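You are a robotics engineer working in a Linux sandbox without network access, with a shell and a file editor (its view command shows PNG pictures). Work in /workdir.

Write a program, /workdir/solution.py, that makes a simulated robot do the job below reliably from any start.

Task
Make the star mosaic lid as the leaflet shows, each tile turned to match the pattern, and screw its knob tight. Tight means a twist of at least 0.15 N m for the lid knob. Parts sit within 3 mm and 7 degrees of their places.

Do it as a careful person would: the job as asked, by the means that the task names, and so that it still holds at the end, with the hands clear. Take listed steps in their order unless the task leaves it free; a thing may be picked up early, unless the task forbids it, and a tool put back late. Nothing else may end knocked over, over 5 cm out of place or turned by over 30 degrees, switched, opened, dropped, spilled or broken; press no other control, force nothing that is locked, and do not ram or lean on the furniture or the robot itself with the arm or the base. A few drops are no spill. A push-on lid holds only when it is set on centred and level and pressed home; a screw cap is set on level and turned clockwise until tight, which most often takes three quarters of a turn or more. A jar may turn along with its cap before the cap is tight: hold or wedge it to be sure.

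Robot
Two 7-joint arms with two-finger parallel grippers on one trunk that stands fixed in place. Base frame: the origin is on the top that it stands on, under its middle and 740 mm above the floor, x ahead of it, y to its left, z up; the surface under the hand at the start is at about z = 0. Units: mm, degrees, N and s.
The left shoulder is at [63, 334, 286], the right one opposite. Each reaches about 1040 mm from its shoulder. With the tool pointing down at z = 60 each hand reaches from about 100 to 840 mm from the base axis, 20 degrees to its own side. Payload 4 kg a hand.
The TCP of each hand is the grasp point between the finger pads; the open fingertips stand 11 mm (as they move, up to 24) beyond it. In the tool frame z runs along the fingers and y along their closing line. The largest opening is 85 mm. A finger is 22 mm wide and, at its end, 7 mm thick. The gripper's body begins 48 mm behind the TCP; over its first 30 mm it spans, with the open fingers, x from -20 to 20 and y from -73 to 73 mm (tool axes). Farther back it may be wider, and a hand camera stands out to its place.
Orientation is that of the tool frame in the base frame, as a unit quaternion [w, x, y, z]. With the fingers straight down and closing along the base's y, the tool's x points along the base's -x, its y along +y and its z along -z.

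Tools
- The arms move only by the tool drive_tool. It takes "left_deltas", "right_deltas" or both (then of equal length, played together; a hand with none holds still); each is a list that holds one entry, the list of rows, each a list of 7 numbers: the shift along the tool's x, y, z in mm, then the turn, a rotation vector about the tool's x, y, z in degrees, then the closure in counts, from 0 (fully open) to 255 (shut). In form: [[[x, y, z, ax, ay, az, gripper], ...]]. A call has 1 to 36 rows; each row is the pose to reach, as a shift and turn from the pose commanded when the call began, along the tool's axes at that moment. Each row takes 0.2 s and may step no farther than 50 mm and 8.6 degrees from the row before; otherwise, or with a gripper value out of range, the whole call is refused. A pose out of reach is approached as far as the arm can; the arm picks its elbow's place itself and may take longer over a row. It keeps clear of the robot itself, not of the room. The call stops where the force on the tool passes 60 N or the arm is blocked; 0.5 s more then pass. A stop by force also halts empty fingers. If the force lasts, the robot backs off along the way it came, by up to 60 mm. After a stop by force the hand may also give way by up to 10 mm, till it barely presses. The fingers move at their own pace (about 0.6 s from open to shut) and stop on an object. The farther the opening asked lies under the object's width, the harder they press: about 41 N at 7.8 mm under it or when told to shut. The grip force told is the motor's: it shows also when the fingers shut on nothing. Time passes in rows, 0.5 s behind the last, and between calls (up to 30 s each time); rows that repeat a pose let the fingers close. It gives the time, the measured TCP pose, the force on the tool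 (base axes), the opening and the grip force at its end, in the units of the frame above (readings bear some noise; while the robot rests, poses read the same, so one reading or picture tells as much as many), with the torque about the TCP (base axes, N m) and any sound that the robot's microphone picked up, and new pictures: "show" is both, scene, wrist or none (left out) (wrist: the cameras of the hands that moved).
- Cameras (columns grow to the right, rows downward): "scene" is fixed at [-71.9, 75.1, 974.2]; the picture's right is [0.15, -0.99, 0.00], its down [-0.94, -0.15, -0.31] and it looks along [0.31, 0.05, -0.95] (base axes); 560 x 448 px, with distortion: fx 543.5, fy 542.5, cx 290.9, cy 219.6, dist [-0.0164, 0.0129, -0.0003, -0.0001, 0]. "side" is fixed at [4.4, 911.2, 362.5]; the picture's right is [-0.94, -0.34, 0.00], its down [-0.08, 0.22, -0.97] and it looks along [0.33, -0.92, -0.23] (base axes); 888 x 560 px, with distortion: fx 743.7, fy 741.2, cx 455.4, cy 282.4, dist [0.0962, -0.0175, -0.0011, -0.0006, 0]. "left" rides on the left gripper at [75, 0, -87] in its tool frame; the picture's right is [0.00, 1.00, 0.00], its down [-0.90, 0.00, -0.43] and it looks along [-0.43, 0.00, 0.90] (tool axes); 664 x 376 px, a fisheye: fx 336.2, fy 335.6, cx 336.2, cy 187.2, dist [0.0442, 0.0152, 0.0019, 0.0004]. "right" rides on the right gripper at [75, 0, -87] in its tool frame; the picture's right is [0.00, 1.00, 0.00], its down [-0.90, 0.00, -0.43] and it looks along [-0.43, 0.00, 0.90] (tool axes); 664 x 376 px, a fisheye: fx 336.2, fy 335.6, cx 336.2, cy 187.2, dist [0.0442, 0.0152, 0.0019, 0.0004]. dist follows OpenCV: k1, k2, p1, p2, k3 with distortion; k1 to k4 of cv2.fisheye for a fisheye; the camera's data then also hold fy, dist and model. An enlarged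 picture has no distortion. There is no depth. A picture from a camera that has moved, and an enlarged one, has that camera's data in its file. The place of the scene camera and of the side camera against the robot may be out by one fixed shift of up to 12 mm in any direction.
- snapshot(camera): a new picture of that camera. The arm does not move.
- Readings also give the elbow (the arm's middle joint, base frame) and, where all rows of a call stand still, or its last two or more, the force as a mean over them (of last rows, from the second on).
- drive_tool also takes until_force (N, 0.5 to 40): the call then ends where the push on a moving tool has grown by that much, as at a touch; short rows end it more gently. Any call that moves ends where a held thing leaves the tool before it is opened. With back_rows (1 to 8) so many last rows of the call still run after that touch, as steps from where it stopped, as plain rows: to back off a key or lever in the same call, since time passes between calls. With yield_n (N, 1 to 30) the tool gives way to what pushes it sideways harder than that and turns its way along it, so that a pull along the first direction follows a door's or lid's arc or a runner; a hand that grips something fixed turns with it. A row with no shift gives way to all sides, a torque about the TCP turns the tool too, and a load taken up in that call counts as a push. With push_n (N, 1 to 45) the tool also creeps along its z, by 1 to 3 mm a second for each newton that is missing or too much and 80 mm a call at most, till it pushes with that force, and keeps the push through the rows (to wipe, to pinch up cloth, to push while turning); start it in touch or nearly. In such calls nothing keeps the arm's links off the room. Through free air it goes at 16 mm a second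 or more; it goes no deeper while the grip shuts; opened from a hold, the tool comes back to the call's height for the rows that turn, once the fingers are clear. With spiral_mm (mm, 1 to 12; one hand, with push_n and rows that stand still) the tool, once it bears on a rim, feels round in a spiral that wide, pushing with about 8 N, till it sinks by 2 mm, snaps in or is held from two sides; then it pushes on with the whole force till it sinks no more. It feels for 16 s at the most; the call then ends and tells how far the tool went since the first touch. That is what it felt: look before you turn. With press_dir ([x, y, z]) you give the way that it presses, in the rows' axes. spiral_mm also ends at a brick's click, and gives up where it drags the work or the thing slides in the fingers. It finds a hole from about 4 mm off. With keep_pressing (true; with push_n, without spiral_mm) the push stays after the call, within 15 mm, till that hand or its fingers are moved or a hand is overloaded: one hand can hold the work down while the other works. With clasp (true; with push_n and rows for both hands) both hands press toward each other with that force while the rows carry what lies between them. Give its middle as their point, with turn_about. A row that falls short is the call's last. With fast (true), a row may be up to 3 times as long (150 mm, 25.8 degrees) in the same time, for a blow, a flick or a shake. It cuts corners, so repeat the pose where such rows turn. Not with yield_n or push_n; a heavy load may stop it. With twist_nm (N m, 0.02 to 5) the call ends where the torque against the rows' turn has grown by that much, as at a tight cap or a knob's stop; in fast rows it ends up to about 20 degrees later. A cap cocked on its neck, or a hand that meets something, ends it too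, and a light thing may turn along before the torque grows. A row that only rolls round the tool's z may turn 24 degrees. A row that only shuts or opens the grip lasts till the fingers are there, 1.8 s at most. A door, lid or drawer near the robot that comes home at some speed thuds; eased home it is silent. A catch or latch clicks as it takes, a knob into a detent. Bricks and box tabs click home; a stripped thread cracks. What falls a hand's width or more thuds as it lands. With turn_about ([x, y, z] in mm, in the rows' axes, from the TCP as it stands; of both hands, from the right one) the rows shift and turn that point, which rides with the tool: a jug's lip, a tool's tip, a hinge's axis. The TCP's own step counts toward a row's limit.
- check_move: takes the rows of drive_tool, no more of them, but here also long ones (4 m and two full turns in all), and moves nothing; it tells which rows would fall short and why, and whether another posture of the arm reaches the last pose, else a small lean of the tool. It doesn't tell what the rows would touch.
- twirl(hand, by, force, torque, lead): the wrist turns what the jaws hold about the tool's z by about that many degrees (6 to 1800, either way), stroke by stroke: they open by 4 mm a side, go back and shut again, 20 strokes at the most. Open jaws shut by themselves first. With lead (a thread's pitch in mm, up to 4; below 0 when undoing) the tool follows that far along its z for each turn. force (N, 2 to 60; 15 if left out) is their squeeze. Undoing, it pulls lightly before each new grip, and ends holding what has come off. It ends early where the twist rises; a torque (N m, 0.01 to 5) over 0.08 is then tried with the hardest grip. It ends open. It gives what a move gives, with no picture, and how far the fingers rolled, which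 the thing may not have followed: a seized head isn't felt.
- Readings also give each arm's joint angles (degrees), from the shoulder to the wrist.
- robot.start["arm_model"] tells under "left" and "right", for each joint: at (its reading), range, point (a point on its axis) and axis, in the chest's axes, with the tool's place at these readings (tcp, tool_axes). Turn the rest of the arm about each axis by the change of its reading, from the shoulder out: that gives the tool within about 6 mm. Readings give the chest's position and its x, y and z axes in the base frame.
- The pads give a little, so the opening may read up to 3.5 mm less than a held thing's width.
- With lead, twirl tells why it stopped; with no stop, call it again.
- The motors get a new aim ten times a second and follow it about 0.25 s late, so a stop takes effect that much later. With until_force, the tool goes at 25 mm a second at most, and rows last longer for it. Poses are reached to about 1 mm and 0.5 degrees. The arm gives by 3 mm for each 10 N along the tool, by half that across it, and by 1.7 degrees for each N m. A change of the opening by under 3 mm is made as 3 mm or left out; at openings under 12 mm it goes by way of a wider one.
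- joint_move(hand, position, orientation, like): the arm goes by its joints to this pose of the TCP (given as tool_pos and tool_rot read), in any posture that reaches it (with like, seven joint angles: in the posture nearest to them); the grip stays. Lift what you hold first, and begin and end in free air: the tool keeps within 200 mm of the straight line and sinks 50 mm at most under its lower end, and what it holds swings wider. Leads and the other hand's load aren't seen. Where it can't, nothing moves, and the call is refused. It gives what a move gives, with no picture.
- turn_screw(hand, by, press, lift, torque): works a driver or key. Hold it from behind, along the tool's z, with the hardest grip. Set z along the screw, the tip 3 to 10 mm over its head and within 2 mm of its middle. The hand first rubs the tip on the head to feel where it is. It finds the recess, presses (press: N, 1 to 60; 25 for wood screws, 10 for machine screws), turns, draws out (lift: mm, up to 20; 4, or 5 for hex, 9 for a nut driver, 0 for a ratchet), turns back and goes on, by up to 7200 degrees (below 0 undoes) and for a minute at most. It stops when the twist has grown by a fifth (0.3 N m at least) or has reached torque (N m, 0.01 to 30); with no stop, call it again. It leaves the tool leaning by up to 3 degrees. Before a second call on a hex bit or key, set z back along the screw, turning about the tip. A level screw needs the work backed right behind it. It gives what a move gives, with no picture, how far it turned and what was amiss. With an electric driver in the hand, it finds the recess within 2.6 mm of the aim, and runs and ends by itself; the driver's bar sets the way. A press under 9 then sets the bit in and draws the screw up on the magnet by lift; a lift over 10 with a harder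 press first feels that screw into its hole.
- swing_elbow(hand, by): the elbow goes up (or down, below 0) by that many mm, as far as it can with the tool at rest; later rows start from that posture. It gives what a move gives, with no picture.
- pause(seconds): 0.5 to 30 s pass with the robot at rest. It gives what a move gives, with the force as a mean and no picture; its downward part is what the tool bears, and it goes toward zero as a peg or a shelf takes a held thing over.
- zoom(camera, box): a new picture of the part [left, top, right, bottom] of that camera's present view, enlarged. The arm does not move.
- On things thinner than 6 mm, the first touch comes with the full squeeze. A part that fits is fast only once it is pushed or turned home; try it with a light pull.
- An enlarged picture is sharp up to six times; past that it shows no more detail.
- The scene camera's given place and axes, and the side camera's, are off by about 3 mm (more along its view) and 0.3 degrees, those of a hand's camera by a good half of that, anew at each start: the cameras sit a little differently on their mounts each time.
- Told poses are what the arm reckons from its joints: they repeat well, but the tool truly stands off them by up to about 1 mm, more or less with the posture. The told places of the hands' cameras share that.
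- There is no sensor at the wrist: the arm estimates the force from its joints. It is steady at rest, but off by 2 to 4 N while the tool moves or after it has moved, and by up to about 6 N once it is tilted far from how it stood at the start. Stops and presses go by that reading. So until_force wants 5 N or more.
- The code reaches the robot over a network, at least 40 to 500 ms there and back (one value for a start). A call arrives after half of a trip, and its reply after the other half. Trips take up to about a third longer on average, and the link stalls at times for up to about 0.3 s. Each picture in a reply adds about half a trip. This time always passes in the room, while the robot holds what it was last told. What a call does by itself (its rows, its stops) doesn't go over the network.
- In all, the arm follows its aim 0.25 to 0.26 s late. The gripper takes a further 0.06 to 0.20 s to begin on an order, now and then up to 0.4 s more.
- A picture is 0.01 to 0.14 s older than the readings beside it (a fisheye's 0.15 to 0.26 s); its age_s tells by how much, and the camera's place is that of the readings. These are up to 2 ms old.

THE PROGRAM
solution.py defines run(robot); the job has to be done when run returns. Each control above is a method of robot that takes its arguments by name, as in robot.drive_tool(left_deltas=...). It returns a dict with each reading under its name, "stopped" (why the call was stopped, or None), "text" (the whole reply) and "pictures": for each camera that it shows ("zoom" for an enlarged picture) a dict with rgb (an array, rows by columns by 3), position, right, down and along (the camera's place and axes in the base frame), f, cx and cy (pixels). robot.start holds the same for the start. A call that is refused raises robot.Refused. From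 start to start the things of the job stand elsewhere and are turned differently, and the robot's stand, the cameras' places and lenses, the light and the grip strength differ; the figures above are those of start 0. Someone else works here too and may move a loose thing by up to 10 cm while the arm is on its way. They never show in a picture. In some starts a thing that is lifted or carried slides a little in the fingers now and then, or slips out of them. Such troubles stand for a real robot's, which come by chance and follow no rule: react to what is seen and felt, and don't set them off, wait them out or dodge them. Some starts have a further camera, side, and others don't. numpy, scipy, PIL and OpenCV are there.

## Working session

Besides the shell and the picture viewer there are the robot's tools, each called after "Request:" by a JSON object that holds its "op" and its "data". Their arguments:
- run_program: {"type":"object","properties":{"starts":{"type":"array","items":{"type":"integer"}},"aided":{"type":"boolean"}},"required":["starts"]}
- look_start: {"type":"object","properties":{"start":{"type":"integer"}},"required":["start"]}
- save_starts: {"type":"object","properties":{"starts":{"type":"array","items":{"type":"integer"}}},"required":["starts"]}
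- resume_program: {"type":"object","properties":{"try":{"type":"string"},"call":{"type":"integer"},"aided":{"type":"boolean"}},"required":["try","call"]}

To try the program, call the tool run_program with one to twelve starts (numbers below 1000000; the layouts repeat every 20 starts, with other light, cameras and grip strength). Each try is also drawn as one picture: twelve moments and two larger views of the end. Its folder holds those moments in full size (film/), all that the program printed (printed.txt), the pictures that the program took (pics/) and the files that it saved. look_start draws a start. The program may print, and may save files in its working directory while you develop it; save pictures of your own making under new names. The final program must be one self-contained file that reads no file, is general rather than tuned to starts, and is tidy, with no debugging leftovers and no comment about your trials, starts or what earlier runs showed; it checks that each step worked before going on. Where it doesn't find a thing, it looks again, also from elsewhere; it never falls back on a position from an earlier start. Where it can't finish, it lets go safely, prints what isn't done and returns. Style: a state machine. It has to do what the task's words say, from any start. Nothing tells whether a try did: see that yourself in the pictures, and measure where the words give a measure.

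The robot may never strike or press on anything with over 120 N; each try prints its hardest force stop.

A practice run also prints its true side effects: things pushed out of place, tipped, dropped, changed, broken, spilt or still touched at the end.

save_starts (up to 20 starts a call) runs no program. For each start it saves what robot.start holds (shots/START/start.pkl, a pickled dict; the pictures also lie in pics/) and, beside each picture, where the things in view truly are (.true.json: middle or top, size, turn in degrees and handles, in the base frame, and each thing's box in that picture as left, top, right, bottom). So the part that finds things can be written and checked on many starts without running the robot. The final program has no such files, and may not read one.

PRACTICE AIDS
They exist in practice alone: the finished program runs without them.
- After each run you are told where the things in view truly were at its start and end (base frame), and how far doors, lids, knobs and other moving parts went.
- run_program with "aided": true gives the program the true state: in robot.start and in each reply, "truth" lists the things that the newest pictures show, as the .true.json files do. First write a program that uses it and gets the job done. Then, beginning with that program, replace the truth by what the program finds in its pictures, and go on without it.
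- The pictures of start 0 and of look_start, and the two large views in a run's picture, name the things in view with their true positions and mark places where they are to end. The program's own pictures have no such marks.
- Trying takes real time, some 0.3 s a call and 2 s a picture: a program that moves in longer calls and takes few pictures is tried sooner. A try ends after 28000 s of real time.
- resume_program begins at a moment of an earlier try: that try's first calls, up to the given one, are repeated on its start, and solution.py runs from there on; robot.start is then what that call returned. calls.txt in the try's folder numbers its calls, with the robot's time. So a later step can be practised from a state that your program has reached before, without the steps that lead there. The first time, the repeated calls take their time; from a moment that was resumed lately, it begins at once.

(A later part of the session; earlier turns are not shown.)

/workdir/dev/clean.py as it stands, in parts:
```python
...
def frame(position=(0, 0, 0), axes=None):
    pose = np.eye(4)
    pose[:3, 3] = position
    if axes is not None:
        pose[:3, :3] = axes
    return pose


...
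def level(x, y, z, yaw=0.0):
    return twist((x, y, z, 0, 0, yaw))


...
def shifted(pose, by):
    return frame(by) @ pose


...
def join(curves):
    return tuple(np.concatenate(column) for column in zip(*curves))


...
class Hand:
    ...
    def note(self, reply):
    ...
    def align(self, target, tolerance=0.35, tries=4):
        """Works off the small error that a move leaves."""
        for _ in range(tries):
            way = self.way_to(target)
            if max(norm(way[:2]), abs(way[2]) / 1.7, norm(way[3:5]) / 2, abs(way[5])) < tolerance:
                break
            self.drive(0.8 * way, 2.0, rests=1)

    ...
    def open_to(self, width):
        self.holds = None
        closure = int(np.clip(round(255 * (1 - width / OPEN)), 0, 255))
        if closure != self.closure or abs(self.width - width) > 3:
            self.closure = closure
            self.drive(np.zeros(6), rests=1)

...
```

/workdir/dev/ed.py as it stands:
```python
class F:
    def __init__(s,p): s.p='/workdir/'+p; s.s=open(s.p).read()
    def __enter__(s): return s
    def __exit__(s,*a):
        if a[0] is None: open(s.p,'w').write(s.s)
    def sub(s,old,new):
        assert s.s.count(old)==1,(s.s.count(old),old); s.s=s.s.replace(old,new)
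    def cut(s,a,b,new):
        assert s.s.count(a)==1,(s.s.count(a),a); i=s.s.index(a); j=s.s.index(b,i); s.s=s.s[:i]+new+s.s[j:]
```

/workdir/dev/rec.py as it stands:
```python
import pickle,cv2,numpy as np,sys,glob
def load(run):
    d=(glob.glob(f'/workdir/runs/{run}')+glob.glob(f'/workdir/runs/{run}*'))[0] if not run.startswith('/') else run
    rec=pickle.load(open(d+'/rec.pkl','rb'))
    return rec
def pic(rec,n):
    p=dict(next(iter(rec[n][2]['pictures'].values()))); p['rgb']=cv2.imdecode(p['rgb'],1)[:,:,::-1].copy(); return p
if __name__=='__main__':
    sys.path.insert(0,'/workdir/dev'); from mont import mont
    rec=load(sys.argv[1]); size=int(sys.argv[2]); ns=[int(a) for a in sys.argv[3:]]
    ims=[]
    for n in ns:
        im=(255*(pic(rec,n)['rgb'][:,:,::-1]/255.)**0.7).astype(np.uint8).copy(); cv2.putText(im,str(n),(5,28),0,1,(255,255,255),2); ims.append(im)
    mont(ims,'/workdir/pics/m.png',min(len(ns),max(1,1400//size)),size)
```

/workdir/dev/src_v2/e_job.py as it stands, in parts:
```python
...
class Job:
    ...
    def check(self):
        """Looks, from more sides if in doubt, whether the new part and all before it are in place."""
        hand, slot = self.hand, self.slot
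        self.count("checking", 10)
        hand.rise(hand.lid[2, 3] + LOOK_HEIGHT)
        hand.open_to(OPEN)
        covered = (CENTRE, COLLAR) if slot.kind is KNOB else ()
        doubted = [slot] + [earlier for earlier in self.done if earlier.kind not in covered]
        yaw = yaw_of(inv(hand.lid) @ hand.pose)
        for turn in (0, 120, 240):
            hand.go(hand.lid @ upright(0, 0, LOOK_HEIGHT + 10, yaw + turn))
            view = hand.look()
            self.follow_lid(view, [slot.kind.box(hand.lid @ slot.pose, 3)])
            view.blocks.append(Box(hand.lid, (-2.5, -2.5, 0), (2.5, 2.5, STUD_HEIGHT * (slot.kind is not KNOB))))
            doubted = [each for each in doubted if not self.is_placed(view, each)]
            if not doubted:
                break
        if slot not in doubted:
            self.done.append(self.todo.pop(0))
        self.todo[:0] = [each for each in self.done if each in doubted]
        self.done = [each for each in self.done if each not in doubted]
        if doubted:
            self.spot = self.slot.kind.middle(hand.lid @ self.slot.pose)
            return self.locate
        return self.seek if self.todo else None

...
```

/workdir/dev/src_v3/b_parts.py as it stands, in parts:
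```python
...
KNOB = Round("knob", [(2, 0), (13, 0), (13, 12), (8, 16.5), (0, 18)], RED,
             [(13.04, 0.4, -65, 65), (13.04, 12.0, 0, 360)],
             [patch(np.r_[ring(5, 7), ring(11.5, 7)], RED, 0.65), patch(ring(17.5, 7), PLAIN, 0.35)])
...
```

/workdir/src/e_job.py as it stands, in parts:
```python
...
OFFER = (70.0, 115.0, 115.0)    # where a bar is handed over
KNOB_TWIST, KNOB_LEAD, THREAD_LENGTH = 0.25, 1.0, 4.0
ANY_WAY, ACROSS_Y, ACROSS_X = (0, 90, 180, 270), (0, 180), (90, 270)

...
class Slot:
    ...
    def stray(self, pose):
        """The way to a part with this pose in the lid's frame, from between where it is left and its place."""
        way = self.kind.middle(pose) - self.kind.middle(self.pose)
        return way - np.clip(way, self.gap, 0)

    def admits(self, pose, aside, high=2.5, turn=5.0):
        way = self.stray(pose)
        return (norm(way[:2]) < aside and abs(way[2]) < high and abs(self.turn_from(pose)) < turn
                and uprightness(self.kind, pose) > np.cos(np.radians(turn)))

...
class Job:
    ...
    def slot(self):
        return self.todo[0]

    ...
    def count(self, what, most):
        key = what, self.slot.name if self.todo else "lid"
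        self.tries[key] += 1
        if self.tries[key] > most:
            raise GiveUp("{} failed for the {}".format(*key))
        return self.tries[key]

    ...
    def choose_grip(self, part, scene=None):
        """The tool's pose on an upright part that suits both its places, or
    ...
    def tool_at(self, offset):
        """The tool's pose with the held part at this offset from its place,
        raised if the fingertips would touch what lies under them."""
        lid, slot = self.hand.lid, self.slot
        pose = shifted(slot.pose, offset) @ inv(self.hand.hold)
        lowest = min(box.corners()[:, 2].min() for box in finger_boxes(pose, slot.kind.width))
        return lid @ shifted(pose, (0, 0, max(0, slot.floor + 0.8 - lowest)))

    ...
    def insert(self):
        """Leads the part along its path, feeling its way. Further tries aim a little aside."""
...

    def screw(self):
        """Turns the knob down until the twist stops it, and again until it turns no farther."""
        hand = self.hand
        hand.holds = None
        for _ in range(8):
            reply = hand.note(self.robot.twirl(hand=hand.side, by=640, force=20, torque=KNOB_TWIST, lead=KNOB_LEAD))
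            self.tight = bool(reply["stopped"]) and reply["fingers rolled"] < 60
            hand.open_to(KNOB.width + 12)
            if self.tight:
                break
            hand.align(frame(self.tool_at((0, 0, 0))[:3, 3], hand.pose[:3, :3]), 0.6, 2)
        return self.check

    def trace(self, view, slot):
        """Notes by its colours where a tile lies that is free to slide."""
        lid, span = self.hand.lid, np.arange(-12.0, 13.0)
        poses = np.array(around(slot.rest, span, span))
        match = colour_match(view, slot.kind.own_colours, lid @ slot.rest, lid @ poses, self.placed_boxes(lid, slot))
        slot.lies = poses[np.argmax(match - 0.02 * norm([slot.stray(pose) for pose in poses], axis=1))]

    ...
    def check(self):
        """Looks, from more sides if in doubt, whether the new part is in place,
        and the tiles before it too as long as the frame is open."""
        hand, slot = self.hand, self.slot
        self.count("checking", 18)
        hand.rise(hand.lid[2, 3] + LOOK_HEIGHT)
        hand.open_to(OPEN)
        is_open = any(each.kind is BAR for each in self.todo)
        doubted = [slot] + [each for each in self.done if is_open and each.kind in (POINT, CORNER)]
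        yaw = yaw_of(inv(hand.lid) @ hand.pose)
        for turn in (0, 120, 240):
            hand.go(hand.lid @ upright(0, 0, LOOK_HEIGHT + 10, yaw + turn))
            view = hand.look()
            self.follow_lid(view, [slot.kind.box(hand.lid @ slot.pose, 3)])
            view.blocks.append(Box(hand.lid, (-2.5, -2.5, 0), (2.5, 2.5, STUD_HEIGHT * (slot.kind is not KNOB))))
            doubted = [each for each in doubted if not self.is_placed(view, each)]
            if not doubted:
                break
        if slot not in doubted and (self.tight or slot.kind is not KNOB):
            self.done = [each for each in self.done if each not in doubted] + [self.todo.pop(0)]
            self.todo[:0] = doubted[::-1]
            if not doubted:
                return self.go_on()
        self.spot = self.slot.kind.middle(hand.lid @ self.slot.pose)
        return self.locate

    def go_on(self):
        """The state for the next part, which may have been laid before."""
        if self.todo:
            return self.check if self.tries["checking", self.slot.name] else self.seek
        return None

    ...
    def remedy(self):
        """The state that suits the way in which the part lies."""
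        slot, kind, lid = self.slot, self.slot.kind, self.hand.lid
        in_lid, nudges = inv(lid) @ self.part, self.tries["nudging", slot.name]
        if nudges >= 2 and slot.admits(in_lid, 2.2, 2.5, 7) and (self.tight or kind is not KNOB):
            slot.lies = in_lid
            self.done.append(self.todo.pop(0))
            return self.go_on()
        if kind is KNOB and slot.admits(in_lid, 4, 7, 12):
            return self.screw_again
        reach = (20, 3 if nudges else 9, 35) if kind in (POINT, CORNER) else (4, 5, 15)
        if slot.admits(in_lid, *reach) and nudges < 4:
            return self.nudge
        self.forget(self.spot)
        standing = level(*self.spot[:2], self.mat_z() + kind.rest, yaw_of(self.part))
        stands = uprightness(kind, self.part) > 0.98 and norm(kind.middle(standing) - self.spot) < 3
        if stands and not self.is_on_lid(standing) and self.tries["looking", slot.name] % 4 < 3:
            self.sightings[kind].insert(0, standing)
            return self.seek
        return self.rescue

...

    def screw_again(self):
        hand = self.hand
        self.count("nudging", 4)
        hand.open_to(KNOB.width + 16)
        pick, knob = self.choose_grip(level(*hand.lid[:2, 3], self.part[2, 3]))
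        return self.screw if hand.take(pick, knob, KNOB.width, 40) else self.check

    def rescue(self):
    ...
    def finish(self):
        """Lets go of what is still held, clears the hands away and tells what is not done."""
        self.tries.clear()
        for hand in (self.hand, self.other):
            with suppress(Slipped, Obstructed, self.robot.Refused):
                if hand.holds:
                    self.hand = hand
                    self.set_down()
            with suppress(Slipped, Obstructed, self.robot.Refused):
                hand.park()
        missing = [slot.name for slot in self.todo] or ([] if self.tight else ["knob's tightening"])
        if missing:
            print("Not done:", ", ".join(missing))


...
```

```bash
cd /workdir && sed -n 315,368p src/e_job.py && cat src/d_hand.py
```

```text
        view = hand.look()
        finds = search(view, kind.colours, kind.symmetry, sighting[2, 3], sighting[:2, 3], (45, 45), 0.42)
        finds = [pose for _, pose in finds if not self.is_on_lid(pose)]
        for pose in sorted(finds, key=lambda pose: norm(pose[:3, 3] - sighting[:3, 3]))[:2]:
            pose, edges, colours = polish(view, kind, pose)
            if edges > 0.55 and colours > 0.75 and abs(pose[2, 3] - sighting[2, 3]) < 3:
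                self.part = level(*pose[:2, 3], sighting[2, 3], yaw_of(pose))
                self.forget(kind.middle(self.part))
                if norm(pose[:2, 3] - hand.pose[:2, 3]) < 12:
                    return self.grasp
                self.sightings[kind].insert(0, self.part)
                return self.seek
        return self.hand_over if self.other.holds else self.survey

    def grasp(self):
        """Takes an upright part, from the mat, its rack or the other hand."""
        hand, kind = self.hand, self.slot.kind
        self.count("grasping", 8)
        grip = self.choose_grip(self.part, self.scene())
        if grip is None:
            return self.rescue
        top = hand.pose[2, 3]
        if not hand.take(*grip, kind.width, self.slot.depth + 30):
            hand.open_to(kind.width + 16)
            hand.rise(top)
            return self.hand_over if self.other.holds else self.survey
        if self.other.holds:
            self.other.note(self.robot.pause(seconds=0.5))
            self.other.let_go(18, back=60)
            self.other.park(260)
        return self.bring

    # ------------------------------------------------------------ placing

    def tool_at(self, offset):
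        """The tool's pose with the held part at this offset from its place,
        raised if the fingertips would touch what lies under them."""
        lid, slot = self.hand.lid, self.slot
        pose = shifted(slot.pose, offset) @ inv(self.hand.hold)
        lowest = min(box.corners()[:, 2].min() for box in finger_boxes(pose, slot.kind.width))
        return lid @ shifted(pose, (0, 0, max(0, slot.floor + 0.8 - lowest)))

    def bring(self):
        """Carries the part over its place, and sees how it sits in the fingers."""
        hand, slot, kind = self.hand, self.slot, self.slot.kind
        self.count("placing", 14)
        hover = self.tool_at((*slot.path[0][:2], CARRY_HEIGHT + kind.hangs - slot.pose[2, 3]))
        hand.rise(hover[2, 3])
        hand.move(hover, 25.0)
        view = hand.look()
        view.blocks = finger_boxes(hand.pose, hand.width + 1) + view.blocks[2:]
        hand.hold = inv(hand.pose) @ fit_held(view, kind, hand.pose, hand.hold)
        self.follow_lid(view, [kind.box(hand.pose @ hand.hold, 1.5)])
        return self.insert if hand.hold[2, 2] < -0.95 else self.set_down
# ---------------------------------------------------------------- the hands

OPEN = 85.0
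SHOULDER = (60.0, 330.0)
FLYING_Z = 175.0
ZOOM_BOX = [170, 10, 500, 340]
TOUCH_FORCE = 9.0


class Slipped(Exception):
    """The held part has left the fingers."""


class Obstructed(Exception):
    """A move that was meant to be free was stopped."""


def tip_length(width):
    """How far the fingertips stand beyond the TCP at this opening."""
    return np.interp(width, (0, 25, 32.5, 38.4, 45.1, 58.5, 72.5, 85.1),
                     (23.9, 23.8, 23.3, 22.6, 21.6, 19.1, 15.4, 10.7))


def finger_boxes(pose, width):
    return [Box(pose, (-11.5, near, -14), (11.5, near + 7.5, tip_length(width)))
            for near in (width / 2, -width / 2 - 7.5)]


def gripper_skin(width, opening):
    """Points on the fingers as they shut from the opening to the width, and on
    their links, the gripper's body, the camera and the wrist."""
    near, far, links, tip = width / 2 + 1.5, opening / 2 + 7.5, opening / 2 + 32, tip_length(width)
    blocks = [((-11, near, -14), (11, far, tip), 2.5), ((-11, -far, -14), (11, -near, tip), 2.5),
              ((-18, -links, -48), (18, links, -10), 8), ((-40, -60, -110), (40, 60, -48), 15),
              ((40, -25, -115), (100, 25, -70), 10), ((-48, -48, -280), (48, 48, -110), 30)]
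    return np.concatenate([block_skin(*block)[0] for block in blocks])


class Hand:
    """One arm with its gripper and its camera."""

    def __init__(self, robot, side):
        self.robot, self.side = robot, side
        self.sign = 1 if side == "left" else -1
        self.lid = None         # the lid's pose as this arm reckons it
        self.closure = 0
        self.holds = None       # the width of what the fingers hold
        self.hold = None        # and its pose in the tool's frame
        self.pose = np.eye(4)
        self.note(robot.start)
        self.mount = inv(self.pose) @ camera_pose(robot.start["pictures"][side])
        self.cast = np.zeros(2)

    def note(self, reply):
        before = self.pose[:3, 3]
        w, x, y, z = reply[f"{self.side}_tool_rot"]
        self.pose = frame(reply[f"{self.side}_tool_pos"], Rotation.from_quat((x, y, z, w)).as_matrix())
        self.width = reply[f"{self.side}_gripper_width"]
        self.wrist = reply[f"{self.side}_joint angles"][6]
        if self.holds and self.width < self.holds - 5:
            self.holds = None
            back = before - self.pose[:3, 3]
            raise Slipped((self.pose @ self.hold)[:3, 3] + back * 55 / max(norm(back), 55))
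        return reply

    def drive(self, way, step=45.0, turn=8.4, rests=0, **options):
        """Shifts and turns the tool along its own axes, by step mm and turn degrees a row
        at most, and stays for some more rows. Gives why it was stopped, or None."""
        count = min(int(max(norm(way[:3]) / step, norm(way[3:]) / turn)) + 1, 36 - rests)
        rows = [[*map(float, np.multiply(way, min(k / count, 1))), self.closure]
                for k in range(1, count + rests + 1)]
        return self.note(self.robot.drive_tool(**{f"{self.side}_deltas": [rows]}, **options))["stopped"]

    def way_to(self, target):
        return untwist(inv(self.pose) @ target)

    def shift(self, by, step=15.0, **options):
        return self.drive(self.way_to(shifted(self.pose, by)), step, **options)

    def from_shoulder(self, pose):
        """The level way from the shoulder to the wrist, as if this were the left arm."""
        return carry(pose, (0, 0, -280))[:2] * (1, self.sign) - SHOULDER

    def posture(self, pose):
        """Rough joint angles at this pose, with the elbow up and a little outward."""
        ahead, outward = self.from_shoulder(pose)
        bearing = np.degrees(np.arctan2(-outward, ahead))
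        return [bearing - 20, 32, -30, 105, 22, 48, wrap(160 - self.sign * yaw_of(pose) - bearing)]

    def ease(self, pose):
        """How far a low pose of the tool lies within the arm's reach."""
        distance = norm(self.from_shoulder(pose))
        return min(distance - 225, 712 - distance)

    def crowding(self, pose):
        """How much too near the camera is to the foot of the other arm."""
        return max(165 - norm(carry(pose, (100, 0, -90))[:2] * (1, -self.sign) - SHOULDER), 0)

    def turn_between(self, start, wrist, target):
        """The turn about the vertical from one pose to another that the wrist
        has room for, and about where the wrist then stands."""
        turns = wrap(yaw_of(target) - yaw_of(start)) + np.array([0, -360, 360])
        wrists = wrist - 0.85 * (self.sign * turns + self.posture(target)[0] - self.posture(start)[0])
        best = np.argmin(np.maximum(abs(wrists), 155))
        return turns[best], wrists[best]

    def is_near(self, target, distance, angle):
        way = self.way_to(target)
        return norm(way[:3]) < distance and norm(way[3:]) < angle

    def move(self, target, step=45.0):
        """Goes straight to the target through free air, or else by way of fly."""
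        turn, _ = self.turn_between(self.pose, self.wrist, target)
        halfway = frame((self.pose[:3, 3] + target[:3, 3]) / 2, (level(0, 0, 0, turn / 2) @ self.pose)[:3, :3])
        for pose in (halfway, target) if abs(turn) > 150 else (target,):
            stopped = self.drive(self.way_to(pose), step)
            if stopped:
                raise Obstructed(stopped)
        if not self.is_near(target, 5, 3):
            self.fly(target)

    def rise(self, z, step=15.0):
        if self.pose[2, 3] < z - 1:
            self.shift((0, 0, z - self.pose[2, 3]), step)

    def swing(self, target):
        """Goes to the target by the joints, into a fresh posture. Tells whether the arm found a way."""
        x, y, z, w = Rotation.from_matrix(target[:3, :3]).as_quat().tolist()
        try:
            self.note(self.robot.joint_move(hand=self.side, position=target[:3, 3].tolist(), orientation=[w, x, y, z],
                                            like=np.clip(self.posture(target), -170, 170).tolist()))
        except self.robot.Refused:
            return False
        return self.is_near(target, 10, 5)

    def fly(self, target, height=FLYING_Z):
        """Swings high over the target, if need be by way of open space, and goes down to it."""
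        self.rise(height, 45.0)
        over = shifted(target, (0, 0, max(0, height - target[2, 3])))
        detours = [upright(420, (self.pose[1, 3] + target[1, 3]) / 2, z, yaw_of(target) + turn)
                   for z, turn in ((300, 0), (360, 90), (330, -90))]
        if self.swing(over) or any(self.swing(detour) and self.swing(over) for detour in detours):
            if not self.is_near(target, 3, 2):
                self.drive(self.way_to(target), 30.0)
        if not self.is_near(target, 5, 3):
            raise Obstructed(f"the {self.side} hand does not get to its aim")

    def go(self, target):
        (self.move if self.is_near(target, 90, 50) else self.fly)(target)

    def align(self, target, tolerance=0.35, tries=4):
        """Works off the small error that a move leaves."""
        for _ in range(tries):
            way = self.way_to(target)
            if max(norm(way[:2]), abs(way[2]) / 1.7, norm(way[3:5]) / 2, abs(way[5])) < tolerance:
                break
            self.drive(0.8 * way, 2.0, rests=1)

    def feel(self, by, step=1.0, force=TOUCH_FORCE):
        """Shifts the tool slowly until it is there or meets something."""
        return self.shift(by, step, until_force=force)

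    def open_to(self, width):
        self.holds = None
        closure = int(np.clip(round(255 * (1 - width / OPEN)), 0, 255))
        if closure != self.closure or abs(self.width - width) > 3:
            self.closure = closure
            self.drive(np.zeros(6), rests=1)

    def take(self, pick, part, width, approach):
        """Comes along the tool's z to the pick and grips the part there.
        Tells whether the fingers hold a thing of that width."""
        self.go(pick @ level(0, 0, -approach))
        if self.feel(pick[:3, 3] - self.pose[:3, 3], 3.0):
            return False
        self.align(pick, 0.45, 2)
        self.open_to(0)
        if -3.5 < self.width - width < 1.5:
            self.holds, self.hold = width, shifted(inv(pick) @ part, self.way_to(pick)[:3] * (1, 0, 1))
        return bool(self.holds)

    def slide(self, touch, by, force):
        """Presses the shut fingers down on a thing, with their tips about at the
        pose touch, and drags it by a motion that is given in the base frame."""
        clear = self.lid[2, 3] + STUD_HEIGHT + 32
        pick = touch @ level(0, 0, -tip_length(0))
        above = shifted(pick, (0, 0, max(clear - pick[2, 3], 15)))
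        self.go(shifted(above, (0, 0, 10)))
        self.open_to(0)
        self.align(above, 0.8, 3)
        if self.feel(pick[:3, 3] - above[:3, 3] - (0, 0, 8), 2.0, 6.0):
            self.drive(self.way_to(by @ self.pose), 1.5, 3.0, rests=3, push_n=force)
        self.rise(above[2, 3])

    def let_go(self, room, back=0.0):
        """Opens the fingers by some room, and draws them back along the tool's z."""
        self.open_to(self.width + room)
        if back:
            self.drive(np.array([0, 0, -back, 0, 0, 0]), 15.0)

    def blocks(self):
        half = self.width / 2
        return [*finger_boxes(self.pose, self.width),
                Box(self.pose, (-20, half, -48), (20, 75, -10)),
                Box(self.pose, (-20, -75, -48), (20, -half, -10)),
                Box(self.pose, (-38, -75, -80), (38, 75, -48))]

    def look(self, wide=False):
        self.note(self.robot.pause(seconds=0.6))
        if wide:
            picture = self.robot.snapshot(camera=self.side)["pictures"][self.side]
        else:
            picture = self.robot.zoom(camera=self.side, box=ZOOM_BOX)["pictures"]["zoom"]
        return View(picture, self.pose @ self.mount, self.cast, self.blocks())

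    def park(self, height=FLYING_Z):
        self.fly(upright(400, self.sign * 520, 290, self.sign * 90), height)
```

```bash
cd /workdir && cat dev/exp.py dev/resume.py build.sh; ls; ls runs* | tail -20
```

```text
"""usage: exp.py RUN CALL 'code' -- resume with extra module-level code"""
import sys,subprocess
subprocess.run(['python3','/workdir/dev/resume.py',*sys.argv[1:3]])
open('/workdir/solution.py','a').write('''
def _path(name, path):
    global make_plan
    old = make_plan
    def make_plan():
        plan = old()
        for s in plan:
            if s.name.startswith(name): s.path = path
        return plan
def _stop_at(name):
    old = Job.seek
    def seek(self):
        if self.slot.name.startswith(name): raise GiveUp('experiment over')
        return old(self)
    Job.seek = seek
'''+sys.argv[3]+'\n')
"""usage: resume.py RUN CALL -- finds the last state boundary at or before CALL and appends the job's state to solution.py"""
import sys,glob,pickle,base64,zlib,subprocess
sys.path.insert(0,'/workdir/dev')
from rec import load
run,call=sys.argv[1],int(sys.argv[2]); d=glob.glob(f'/workdir/runs/{run}*')[0]
try: snaps=pickle.load(open(d+'/snaps.pkl','rb'))
except FileNotFoundError:
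    from replay import *
    m=module(d+'/solution.py'); rb=Fake(load(d)); job=m.Job(rb); m._job[0]=job; snaps=[]
    def hook(name):
        f=getattr(m.Job,name)
        def g(s,*a,**k):
            snaps.append((rb.n,name,dict(hands={h.side:dict(lid=h.lid,mount=h.mount,cast=h.cast,closure=h.closure,holds=h.holds) for h in (s.left,s.right)},side=s.hand.side,k=len(s.done),
              sightings={q.name:list(v) for q,v in s.sightings.items()},attrs=dict(part=s.part,hold=s.hold))))
            if rb.n>call: raise Done('ok')
            return f(s,*a,**k)
        setattr(m.Job,name,g)
    for n in 'survey seek grasp bring insert release check screw'.split(): hook(n)
    try: job.run()
    except Done as e: pass
n,name,st=[s for s in snaps if s[0]<=call][-1]
if len(sys.argv)>3: name=sys.argv[3]
import numpy as np
if len(sys.argv)>4: exec(sys.argv[4])
subprocess.run('/workdir/build.sh')
open('/workdir/solution.py','a').write(f"\n_RESUME = _pk.loads(__import__('base64').b64decode({base64.b64encode(pickle.dumps((n,name,st)))!r}))\n")
print('resume at call',n,name,st['k'])
#!/bin/bash
cd /workdir
cat src/[a-z]_*.py > dev/clean.py
if [ "$1" = clean ]; then cp dev/clean.py solution.py; else cat dev/clean.py dev/wrap.py > solution.py; fi
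python3 -m pyflakes dev/clean.py 2>/dev/null; python3 -c "import ast;ast.parse(open('solution.py').read())"; wc -l dev/clean.py
build.sh
dev
pics
runs
shots
solution.py
src
start0
sumtruth.py
019_start33
019_start35
019_start36
019_start39
020_start33
021_start33
022_start33
023_start33
024_start21
024_start27
024_start28
024_start29
024_start30
024_start31
024_start32
024_start34
024_start37
024_start38
024_start48
024_start53
```

```bash
cd /workdir && cat dev/rec.py | head -40; python3 - <<'E'
import sys,glob
sys.path.insert(0,'dev')
from rec import load
for r in ('024_start37','024_start29','024_start53'):
    L=load('runs/'+r)
    print(r,len(L),type(L[0]))
    for i,c in enumerate(L):
        s=str(c)[:60]
        if 'twirl' in s:
            print(i, c[0],c[1], c[2]['text'][:330].replace('\n',' | '))
E
```

```text
import pickle,cv2,numpy as np,sys,glob
def load(run):
    d=(glob.glob(f'/workdir/runs/{run}')+glob.glob(f'/workdir/runs/{run}*'))[0] if not run.startswith('/') else run
    rec=pickle.load(open(d+'/rec.pkl','rb'))
    return rec
def pic(rec,n):
    p=dict(next(iter(rec[n][2]['pictures'].values()))); p['rgb']=cv2.imdecode(p['rgb'],1)[:,:,::-1].copy(); return p
if __name__=='__main__':
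    sys.path.insert(0,'/workdir/dev'); from mont import mont
    rec=load(sys.argv[1]); size=int(sys.argv[2]); ns=[int(a) for a in sys.argv[3:]]
    ims=[]
    for n in ns:
        im=(255*(pic(rec,n)['rgb'][:,:,::-1]/255.)**0.7).astype(np.uint8).copy(); cv2.putText(im,str(n),(5,28),0,1,(255,255,255),2); ims.append(im)
    mont(ims,'/workdir/pics/m.png',min(len(ns),max(1,1400//size)),size)Traceback (most recent call last):
  File "<stdin>", line 5, in <module>
  File "/workdir/dev/rec.py", line 3, in load
    d=(glob.glob(f'/workdir/runs/{run}')+glob.glob(f'/workdir/runs/{run}*'))[0] if not run.startswith('/') else run
      ~~~~~~~~~~~~~~~~~~~~~~~~~~~~~~~~~~~~~~~~~~~~~~~~~~~~~~~~~~~~~~~~~~~~~~^^^
IndexError: list index out of range
```

```bash
cd /workdir && python3 - <<'E'
import sys,glob
sys.path.insert(0,'dev')
from rec import load
for r in ('024_start37','024_start29','024_start53'):
    L=load(r)
    print(r,len(L),type(L[0]))
    for i,c in enumerate(L):
        if c[0]=='twirl':
            print(i, c[0],c[1]); print('    ',{k:v for k,v in c[2].items() if k in('stopped','fingers rolled')}, [ (k,v) for k,v in c[2].items() if 'pos' in k and c[1]['hand'] in k or 'moment' in k and c[1]['hand'] in k])
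            last=c
    print(last[2]['text'])
E
```

```text
024_start37 903 <class 'tuple'>
494 twirl {'hand': 'left', 'by': 640, 'force': 20, 'torque': 0.25, 'lead': 1.0}
     {'stopped': None, 'fingers rolled': 640.0} [('left_tool_pos', [272.5, 25.4, 87.7]), ('left_moment', [-0.1, -0.03, 0.02])]
498 twirl {'hand': 'left', 'by': 640, 'force': 20, 'torque': 0.25, 'lead': 1.0}
     {'stopped': None, 'fingers rolled': 640.0} [('left_tool_pos', [272.4, 25.7, 87.2]), ('left_moment', [-0.56, -0.13, 0.01])]
500 twirl {'hand': 'left', 'by': 640, 'force': 20, 'torque': 0.25, 'lead': 1.0}
     {'stopped': 'the twist at the wrist rose to the torque asked for', 'fingers rolled': 234.0} [('left_tool_pos', [271.7, 24.8, 89.3]), ('left_moment', [-0.05, -0.13, -0.11])]
502 twirl {'hand': 'left', 'by': 640, 'force': 20, 'torque': 0.25, 'lead': 1.0}
     {'stopped': 'the twist at the wrist rose to the torque asked for', 'fingers rolled': 138.0} [('left_tool_pos', [272.8, 25.6, 89.6]), ('left_moment', [-0.47, 0.1, -0.01])]
503 twirl {'hand': 'left', 'by': 640, 'force': 20, 'torque': 0.25, 'lead': 1.0}
     {'stopped': None, 'fingers rolled': 640.0} [('left_tool_pos', [272.3, 25.7, 92.2]), ('left_moment', [-0.3, -0.24, -0.06])]
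505 twirl {'hand': 'left', 'by': 640, 'force': 20, 'torque': 0.25, 'lead': 1.0}
     {'stopped': None, 'fingers rolled': 340.0} [('left_tool_pos', [272.2, 25.6, 91.0]), ('left_moment', [-0.48, 0.17, 0.07])]
508 twirl {'hand': 'left', 'by': 640, 'force': 20, 'torque': 0.25, 'lead': 1.0}
     {'stopped': 'the twist at the wrist rose to the torque asked for', 'fingers rolled': 607.0} [('left_tool_pos', [271.6, 25.3, 91.0]), ('left_moment', [-0.32, 0.14, -0.05])]
510 twirl {'hand': 'left', 'by': 640, 'force': 20, 'torque': 0.25, 'lead': 1.0}
     {'stopped': 'the twist at the wrist rose to the torque asked for', 'fingers rolled': 211.0} [('left_tool_pos', [273.3, 25.4, 90.5]), ('left_moment', [-0.36, -0.1, -0.02])]
clock: 1355.2
left_tool_pos: [273.3, 25.4, 90.5]
left_tool_rot: [-0.004, -0.002, 1.0, 0.001]
left_wrist_force: [-0.9, 2.0, -2.3]
left_mean force: [-0.86, 1.95, -2.36]
left_moment: [-0.36, -0.1, -0.02]
left_gripper_width: 38.5
left_finger_force: 0.0
left_joint angles: [13.7, 45.6, -63.1, 116.3, 52.2, 53.1, 74.1]
left_elbow: [350.1, 267.9, 583.8]
right_tool_pos: [400.3, -520.2, 289.9]
right_tool_rot: [-0.001, 0.708, 0.706, 0.001]
right_wrist_force: [0.2, 0.4, 0.7]
right_mean force: [0.2, 0.41, 0.64]
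right_moment: [-0.19, 0.13, -0.09]
right_gripper_width: 85.0
right_finger_force: 0.0
right_joint angles: [-42.3, 13.4, -16.2, 95.0, 3.8, 72.3, 115.3]
right_elbow: [127.0, -399.1, 695.1]
chest position: [-0.1, 0.0, 285.7]
chest axes: [[1.0, 0.0, 0.0], [0.0, 1.0, 0.0], [0.0, 0.0, 1.0]]
fingers rolled: 211.0
strokes: 4
stopped: the twist at the wrist rose to the torque asked for
024_start29 475 <class 'tuple'>
455 twirl {'hand': 'right', 'by': 640, 'force': 20, 'torque': 0.25, 'lead': 1.0}
     {'stopped': None, 'fingers rolled': 640.0} [('right_tool_pos', [272.0, -25.2, 90.6]), ('right_moment', [-0.6, -0.09, -0.04])]
459 twirl {'hand': 'right', 'by': 640, 'force': 20, 'torque': 0.25, 'lead': 1.0}
     {'stopped': None, 'fingers rolled': 640.0} [('right_tool_pos', [272.1, -24.9, 88.0]), ('right_moment', [-0.35, 0.11, 0.24])]
460 twirl {'hand': 'right', 'by': 640, 'force': 20, 'torque': 0.25, 'lead': 1.0}
     {'stopped': 'the twist at the wrist rose to the torque asked for', 'fingers rolled': 479.0} [('right_tool_pos', [271.9, -24.9, 88.3]), ('right_moment', [-0.4, 0.02, 0.09])]
461 twirl {'hand': 'right', 'by': 640, 'force': 20, 'torque': 0.25, 'lead': 1.0}
     {'stopped': None, 'fingers rolled': 504.0} [('right_tool_pos', [272.5, -24.6, 87.5]), ('right_moment', [-0.26, 0.13, -0.22])]
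463 twirl {'hand': 'right', 'by': 640, 'force': 20, 'torque': 0.25, 'lead': 1.0}
     {'stopped': None, 'fingers rolled': 546.0} [('right_tool_pos', [272.8, -24.8, 86.9]), ('right_moment', [-0.34, -0.09, 0.16])]
465 twirl {'hand': 'right', 'by': 640, 'force': 20, 'torque': 0.25, 'lead': 1.0}
     {'stopped': None, 'fingers rolled': 581.0} [('right_tool_pos', [272.1, -25.1, 88.8]), ('right_moment', [-0.67, -0.13, 0.24])]
466 twirl {'hand': 'right', 'by': 640, 'force': 20, 'torque': 0.25, 'lead': 1.0}
     {'stopped': 'the twist at the wrist rose to the torque asked for', 'fingers rolled': 2.0} [('right_tool_pos', [272.1, -25.1, 88.8]), ('right_moment', [-0.49, 0.46, 0.11])]
clock: 1383.5
left_tool_pos: [399.7, 519.3, 289.5]
left_tool_rot: [0.0, -0.707, 0.707, 0.0]
left_wrist_force: [1.1, 0.9, -1.1]
left_mean force: [0.96, 0.97, -1.2]
left_moment: [-0.25, 0.33, 0.08]
left_gripper_width: 85.1
left_finger_force: 0.0
left_joint angles: [-40.9, 13.1, -14.5, 95.3, 3.4, 72.0, 115.7]
left_elbow: [126.9, 396.0, 695.9]
right_tool_pos: [272.1, -25.1, 88.8]
right_tool_rot: [0.001, 1.0, 0.001, -0.004]
right_wrist_force: [2.0, 2.0, -0.3]
right_mean force: [2.04, 2.05, -0.35]
right_moment: [-0.49, 0.46, 0.11]
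right_gripper_width: 38.4
right_finger_force: 0.0
right_joint angles: [58.2, 27.7, 4.7, 118.0, -4.5, 34.7, -50.2]
right_elbow: [168.0, -165.9, 657.7]
chest position: [0.0, 0.1, 285.8]
chest axes: [[1.0, 0.0, 0.0], [0.0, 1.0, 0.0], [0.0, 0.0, 1.0]]
fingers rolled: 2.0
strokes: 2
stopped: the twist at the wrist rose to the torque asked for
024_start53 476 <class 'tuple'>
458 twirl {'hand': 'right', 'by': 640, 'force': 20, 'torque': 0.25, 'lead': 1.0}
     {'stopped': None, 'fingers rolled': 640.0} [('right_tool_pos', [271.8, 25.8, 91.8]), ('right_moment', [0.0, -0.18, 0.0])]
461 twirl {'hand': 'right', 'by': 640, 'force': 20, 'torque': 0.25, 'lead': 1.0}
     {'stopped': None, 'fingers rolled': 640.0} [('right_tool_pos', [272.1, 25.7, 88.7]), ('right_moment', [-0.08, -0.01, 0.11])]
464 twirl {'hand': 'right', 'by': 640, 'force': 20, 'torque': 0.25, 'lead': 1.0}
     {'stopped': 'the twist at the wrist rose to the torque asked for', 'fingers rolled': 156.0} [('right_tool_pos', [272.2, 25.3, 89.7]), ('right_moment', [0.0, -0.07, 0.07])]
467 twirl {'hand': 'right', 'by': 640, 'force': 20, 'torque': 0.25, 'lead': 1.0}
     {'stopped': 'the twist at the wrist rose to the torque asked for', 'fingers rolled': 9.0} [('right_tool_pos', [271.7, 26.3, 89.5]), ('right_moment', [-0.03, -0.06, 0.1])]
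clock: 1082.9
left_tool_pos: [400.2, 519.6, 289.7]
left_tool_rot: [0.0, -0.706, 0.708, -0.001]
left_wrist_force: [-0.3, 0.9, 1.6]
left_mean force: [-0.41, 0.84, 1.9]
left_moment: [-0.08, -0.38, -0.02]
left_gripper_width: 85.3
left_finger_force: 0.1
left_joint angles: [-42.4, 13.3, -16.3, 95.2, 3.8, 72.0, 115.6]
left_elbow: [126.2, 397.9, 695.9]
right_tool_pos: [271.7, 26.3, 89.5]
right_tool_rot: [-0.002, 0.863, -0.506, 0.011]
right_wrist_force: [-0.2, -0.1, 0.5]
right_mean force: [-0.26, -0.16, 0.38]
right_moment: [-0.03, -0.06, 0.1]
right_gripper_width: 39.1
right_finger_force: 0.0
right_joint angles: [75.3, 32.1, 21.6, 111.0, -15.9, 39.5, -105.2]
right_elbow: [123.0, -112.9, 641.1]
chest position: [-0.1, 0.1, 285.9]
chest axes: [[1.0, 0.0, 0.0], [0.0, 1.0, 0.0], [0.0, 0.0, 1.0]]
fingers rolled: 9.0
strokes: 2
stopped: the twist at the wrist rose to the torque asked for
```

```bash
cd /workdir && PYTHONPATH=dev python3 - <<'E'
from ed import F
with F('src/e_job.py') as f:
    f.sub('''KNOB_TWIST, KNOB_LEAD, THREAD_LENGTH = 0.25, 1.0, 4.0
''','''KNOB_LEAD, THREAD_LENGTH = 1.0, 4.0
SEATING_TWIST, TIGHTENING_TWIST, PROVING_TWIST = 0.15, 0.35, 0.2
''')
    f.cut('''    def screw(self):''','''    def trace(self''','''    def twirl(self, by, torque):
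        """Turns the knob, and sets the open fingers back round it. Tells whether the twist stopped it."""
        hand = self.hand
        hand.holds = None
        reply = hand.note(self.robot.twirl(hand=hand.side, by=by, force=60, torque=torque, lead=KNOB_LEAD))
        hand.open_to(KNOB.width + 12)
        hand.align(frame(self.tool_at((0, 0, 0))[:3, 3], hand.pose[:3, :3]), 0.6, 2)
        return bool(reply["stopped"])

    def screw(self):
        """Runs the knob down and tightens it, till it withstands more than the twist that is asked."""
        for _ in range(4):
            if self.twirl(640, SEATING_TWIST):
                break
        for _ in range(5):
            self.twirl(90, TIGHTENING_TWIST)
            self.tight = self.twirl(45, PROVING_TWIST)
            if self.tight:
                break
        return self.check

''')
    f.sub('''        if slot not in doubted and (self.tight or slot.kind is not KNOB):
            self.done =''','''        if slot not in doubted:
            if slot.kind is KNOB and not self.tight:
                self.part = hand.lid @ slot.pose
                return self.screw_again
            self.done =''')
    f.sub('''        if kind is KNOB and slot.admits(in_lid, 4, 7, 12):
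            return self.screw_again
''','''        if kind is KNOB and norm(slot.stray(in_lid)[:2]) < 10:
            return self.screw_again
''')
    f.sub('''    def screw_again(self):
        hand = self.hand
        self.count("nudging", 4)
        hand.open_to(KNOB.width + 16)
        pick, knob = self.choose_grip(level(*hand.lid[:2, 3], self.part[2, 3]))
''','''    def screw_again(self):
        """Takes a new grip on a knob that is on its stud. It is never pulled, as the lid would come along."""
        hand = self.hand
        self.count("screwing", 3)
        hand.open_to(KNOB.width + 16)
        pick, knob = self.choose_grip(hand.lid @ shifted(self.slot.pose, (0, 0, 1.5)))
''')
    f.sub('''                self.part = hand.lid @ slot.pose
                return self.screw_again''','''                return self.screw_again''')
    f.sub('''        if nudges >= 2 and slot.admits(in_lid, 2.2, 2.5, 7) and (self.tight or kind is not KNOB):
            slot.lies = in_lid
            self.done.append(self.todo.pop(0))
            return self.go_on()
        if kind is KNOB and norm(slot.stray(in_lid)[:2]) < 10:
            return self.screw_again
''','''        if kind is KNOB and norm(slot.stray(in_lid)[:2]) < 10:
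            return self.screw_again
        if nudges >= 2 and slot.admits(in_lid, 2.2, 2.5, 7):
            slot.lies = in_lid
            self.done.append(self.todo.pop(0))
            return self.go_on()
''')
    f.sub('''        missing = [slot.name for slot in self.todo] or ([] if self.tight else ["knob's tightening"])
        if missing:
            print("Not done:", ", ".join(missing))
''','''        if self.todo:
            print("Not done:", ", ".join(slot.name for slot in self.todo))
''')
E
cat dev/wrap.py; grep -n "KNOB" src/b_parts.py src/c_*.py src/d_*.py
```

```text
# ================= development wrapper =================
import pickle as _pk, time as _time, traceback as _tb
np.set_printoptions(precision=2, suppress=True, linewidth=200)
class _Spy:
    def __init__(s, robot):
        s._r = robot; s.start = robot.start; s.Refused = robot.Refused; s.n = 0; s.pic = 0; s.rec = []
        s.rec.append(('start', {}, s._strip(robot.start)))
    def _strip(s, o):
        d = dict(o); d['pictures'] = {}
        for k, p in (o.get('pictures') or {}).items():
            q = dict(p); q['rgb'] = cv2.imencode('.png', np.ascontiguousarray(p['rgb'][:, :, ::-1]), [cv2.IMWRITE_PNG_COMPRESSION, 1])[1]; d['pictures'][k] = q
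        return d
    def __getattr__(s, name):
        f = getattr(s._r, name)
        def call(**kw):
            try: o = f(**kw)
            except s.Refused as e:
                _log(f'  REFUSED {name} {e}'); raise
            s.n += 1
            s.rec.append((name, kw, s._strip(o)))
            side = 'left' if 'left_deltas' in kw or kw.get('hand') == 'left' else 'right'
            if name == 'drive_tool':
                rows = kw[side + '_deltas'][0]
                opts = {k: v for k, v in kw.items() if 'deltas' not in k}
                _log(f"  #{s.n} t={o['clock']} {side[0]} n={len(rows)} d={np.round(rows[-1], 1).tolist()} {opts or ''} -> p={o[side + '_tool_pos']} F={o[side + '_wrist_force']} w={o[side + '_gripper_width']} j={np.round(o[side + '_joint angles']).astype(int).tolist()}" + (f" STOP {o['stopped']}" if o['stopped'] else '') + (f" SOUND {o['sound']}" if o.get('sound') else ''))
                if 'spiral_mm' in kw: _log('  TEXT ' + ' | '.join(l for l in o['text'].split('\n') if not l.startswith(('left_', 'right_', 'chest', 'clock', 'truth')))[:600])
            elif name == 'joint_move': _log(f"  #{s.n} t={o['clock']} {side[0]} JOINT -> p={o[side + '_tool_pos']} j={np.round(o[side + '_joint angles']).astype(int).tolist()} like={np.round(kw.get('like', 0)).astype(int).tolist()} {o['stopped'] or ''}")
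            elif name in ('zoom', 'snapshot'): _log(f'  #{s.n} {name} {kw.get("camera")}')
            elif name != 'pause': _log(f"  #{s.n} {name} {kw} -> " + ' | '.join(l for l in o['text'].split('\n') if not l.startswith(('left' if side == 'right' else 'right', 'chest'))))
            extra = {k for k in set(o) - _KEYS - set(s.start) if not any(w in k for w in ('allow', 'mean force', 'times;', 'stopped in'))}
            if extra: _log(f'  KEYS { {k: o[k] for k in extra} }')
            return o
        return call
_KEYS = {'truth', 'taken'}
_lines = []
def _log(t): _lines.append(t)
_job = [None]
def _rel(pose):
    j = _job[0]
    return untwist(inv(j.hand.lid) @ pose) if j is not None and j.hand.lid is not None else untwist(pose)
_fit_part = fit_part
def fit_part(view, kind, guesses, *a, **k):
    r = _fit_part(view, kind, guesses, *a, **k)
    _log(f'  fit {kind.name} n={len(guesses)} lid:{_rel(r[0])} vs guess:{untwist(inv(guesses[len(guesses) // 2]) @ r[0])} e={r[1]:.2f} c={r[2]:.2f}')
    return r
_search = search
def search(view, colours, *a, **k):
    r = _search(view, colours, *a, **k)
    name = [q.name for q in KINDS if q.colours is colours]
    if r: _log(f'  search {name} ' + ' '.join(f'{m:.2f}@{_rel(p)[[0, 1, 5]].round().astype(int).tolist()}' for m, p in r[:6]))
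    return r
_snaps = []
_RESUME = None
def _snap(s):
    return _pk.loads(_pk.dumps(dict(hands={h.side: dict(lid=h.lid, mount=h.mount, cast=h.cast, closure=h.closure, holds=h.holds, hold=h.hold) for h in (s.left, s.right)}, side=s.hand.side, k=len(s.done),
        lies={q.name: q.lies for q in s.done}, done=[q.name for q in s.done], todo=[q.name for q in s.todo], tries=dict(s.tries),
        sightings={q.name: list(v) for q, v in s.sightings.items()}, attrs={a: v for a, v in vars(s).items() if a not in ('robot', 'left', 'right', 'hand', 'todo', 'done', 'sightings', 'tries') and isinstance(v, (np.ndarray, float, int, bool, type(None), dict, list, str))})))
def _restore(s, st):
    for h in (s.left, s.right): vars(h).update(st['hands'][h.side])
    s.hand = getattr(s, st['side'])
    if 'done' in st:
        by = {q.name: q for q in s.todo}
        s.done, s.todo = [by[n] for n in st['done']], [by[n] for n in st['todo']]
        s.tries.update(st['tries'])
        for n, p in st.get('lies', {}).items(): by[n].lies = p
    else:
        s.done, s.todo = s.todo[:st['k']], s.todo[st['k']:]
        s.hand.hold = st['attrs'].pop('hold')
        s.racks = [s.hand.lid @ level(x, 205, -3, 90) for x in (-55, 3, 61, 119)]
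    for q in KINDS: s.sightings[q] = st['sightings'][q.name]
    vars(s).update(st['attrs'])
def _trace(name):
    f = getattr(Job, name)
    def g(self, *a, **k):
        if not a and not k: _snaps.append((self.robot.n, name, _snap(self)))
        _log(f'{name.upper()} {self.todo[0].name if self.todo else ""}')
        try: return f(self, *a, **k)
        except BaseException as e:
            _log(f'  RAISED {type(e).__name__} {e}'); raise
    g.__name__ = name
    setattr(Job, name, g)
for _n in 'find_blank survey seek grasp recover bring insert check screw finish nudge drag_free locate back_off screw_again rescue set_down hand_over'.split():
    if hasattr(Job, _n): _trace(_n)
_tr = Job.trace
def _trace2(self, view, slot):
    _tr(self, view, slot); _log(f'  trace {slot.name} {(slot.lies - slot.pose)[:2, 3]}')
Job.trace = _trace2
_cal = Job.calibrate
def _calibrate(self, hand, lid):
    r = _cal(self, hand, lid)
    _log(f'  calibrated {hand.side} {r}' + (f' lid={untwist(hand.lid)} E={untwist(hand.mount)} cast={hand.cast}' if r else ''))
    return r
Job.calibrate = _calibrate
_fo = fit_outline
def fit_outline(view, outline, guess, *a, **k):
    r = _fo(view, outline, guess, *a, **k)
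    if getattr(outline, '__name__', '') == 'lid_outline': _log(f'  lid moved {untwist(inv(guess[0]) @ r[0][0])} e={r[0][1]:.2f}')
    return r
_best = Hunt.best
def _best2(h, centre, half):
    t = _time.time(); r = _best(h, centre, half)
    _log(f'  hunt {h.kind.name} about {np.round(centre)} mid={h.kind.middle(r[0])} x={r[0][:3, 0]} up={r[0][:3, 2]} score={r[1]:.2f} ({_time.time() - t:.1f}s)')
    _hunts.append((_job[0].robot.n, h.kind.name, r[0], r[1]))
    return r
Hunt.best = _best2
_hunts = []
_plan = plan_rescue
def plan_rescue(kind, part, scene):
    t = _time.time(); r = _plan(kind, part, scene)
    _log(f'  rescue options {len(r)} ({_time.time() - t:.1f}s)' + ''.join(f'\n    opt p={p[:3, 3]} z={p[:3, 2]} y={p[:3, 1]} w={w} o={o} hold={untwist(inv(p) @ part)}' for p, w, o in r[:2]))
    return r
_looks = []
_look = Hand.look
def _look2(h, *a, **k):
    v = _look(h, *a, **k); j = _job[0]
    _looks.append(dict(n=j.robot.n, state=_snaps[-1][1].upper() if _snaps else '', side=h.side, pose=h.pose, width=h.width, lid=h.lid, cam=h.pose @ h.mount, cast=h.cast, k=len(j.done), hold=h.hold, part=j.part, spot=j.spot))
    return v
Hand.look = _look2
def run(robot, save=True):
    spy = _Spy(robot); t = _time.time()
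    try:
        if _RESUME:
            for side in ('left', 'right'): spy.start.setdefault('pictures', {}).setdefault(side, dict(position=[0, 0, 0], right=[1, 0, 0], down=[0, 1, 0], along=[0, 0, 1]))
        j = _job[0] = Job(spy)
        if _RESUME:
            spy.n = _RESUME[0]; spy.rec += [('skip', {}, {'pictures': {}})] * spy.n
            _restore(j, _RESUME[2]); j.find_blank = getattr(j, _RESUME[1])
        j.run()
    except Exception:
        _log(_tb.format_exc()); print(_tb.format_exc()[-600:])
    finally:
        if save:
            open('log.txt', 'w').write('\n'.join(_lines) + '\n')
            _pk.dump(spy.rec, open('rec.pkl', 'wb')); _pk.dump(_snaps, open('snaps.pkl', 'wb')); _pk.dump(_looks, open('looks.pkl', 'wb')); _pk.dump(_hunts, open('hunts.pkl', 'wb'))
        print('calls', spy.n, 'real', round(_time.time() - t), {k: v for k, v in _job[0].tries.items() if v > 1})
src/b_parts.py:140:KNOB = Round("knob", [(2, 0), (13, 0), (13, 12), (8, 16.5), (0, 18)], RED,
src/b_parts.py:143:KINDS = (BAR, CENTRE, POINT, CORNER, COLLAR, KNOB)
```

```bash
cd /workdir && sed -n '/def twirl/,/def trace/p;/def remedy/,/def nudge/p;/def screw_again/,/def rescue/p' src/e_job.py && python3 dev/resume.py 024_start37 493
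```

```text
    def twirl(self, by, torque):
        """Turns the knob, and sets the open fingers back round it. Tells whether the twist stopped it."""
        hand = self.hand
        hand.holds = None
        reply = hand.note(self.robot.twirl(hand=hand.side, by=by, force=60, torque=torque, lead=KNOB_LEAD))
        hand.open_to(KNOB.width + 12)
        hand.align(frame(self.tool_at((0, 0, 0))[:3, 3], hand.pose[:3, :3]), 0.6, 2)
        return bool(reply["stopped"])

    def screw(self):
        """Runs the knob down and tightens it, till it withstands more than the twist that is asked."""
        for _ in range(4):
            if self.twirl(640, SEATING_TWIST):
                break
        for _ in range(5):
            self.twirl(90, TIGHTENING_TWIST)
            self.tight = self.twirl(45, PROVING_TWIST)
            if self.tight:
                break
        return self.check

    def trace(self, view, slot):
    def remedy(self):
        """The state that suits the way in which the part lies."""
        slot, kind, lid = self.slot, self.slot.kind, self.hand.lid
        in_lid, nudges = inv(lid) @ self.part, self.tries["nudging", slot.name]
        if kind is KNOB and norm(slot.stray(in_lid)[:2]) < 10:
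            return self.screw_again
        if nudges >= 2 and slot.admits(in_lid, 2.2, 2.5, 7):
            slot.lies = in_lid
            self.done.append(self.todo.pop(0))
            return self.go_on()
        reach = (20, 3 if nudges else 9, 35) if kind in (POINT, CORNER) else (4, 5, 15)
        if slot.admits(in_lid, *reach) and nudges < 4:
            return self.nudge
        self.forget(self.spot)
        standing = level(*self.spot[:2], self.mat_z() + kind.rest, yaw_of(self.part))
        stands = uprightness(kind, self.part) > 0.98 and norm(kind.middle(standing) - self.spot) < 3
        if stands and not self.is_on_lid(standing) and self.tries["looking", slot.name] % 4 < 3:
            self.sightings[kind].insert(0, standing)
            return self.seek
        return self.rescue

    def nudge(self):
    def screw_again(self):
        """Takes a new grip on a knob that is on its stud. It is never pulled, as the lid would come along."""
        hand = self.hand
        self.count("screwing", 3)
        hand.open_to(KNOB.width + 16)
        pick, knob = self.choose_grip(hand.lid @ shifted(self.slot.pose, (0, 0, 1.5)))
        return self.screw if hand.take(pick, knob, KNOB.width, 40) else self.check

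    def rescue(self):
1608 dev/clean.py
resume at call 493 screw 14
```

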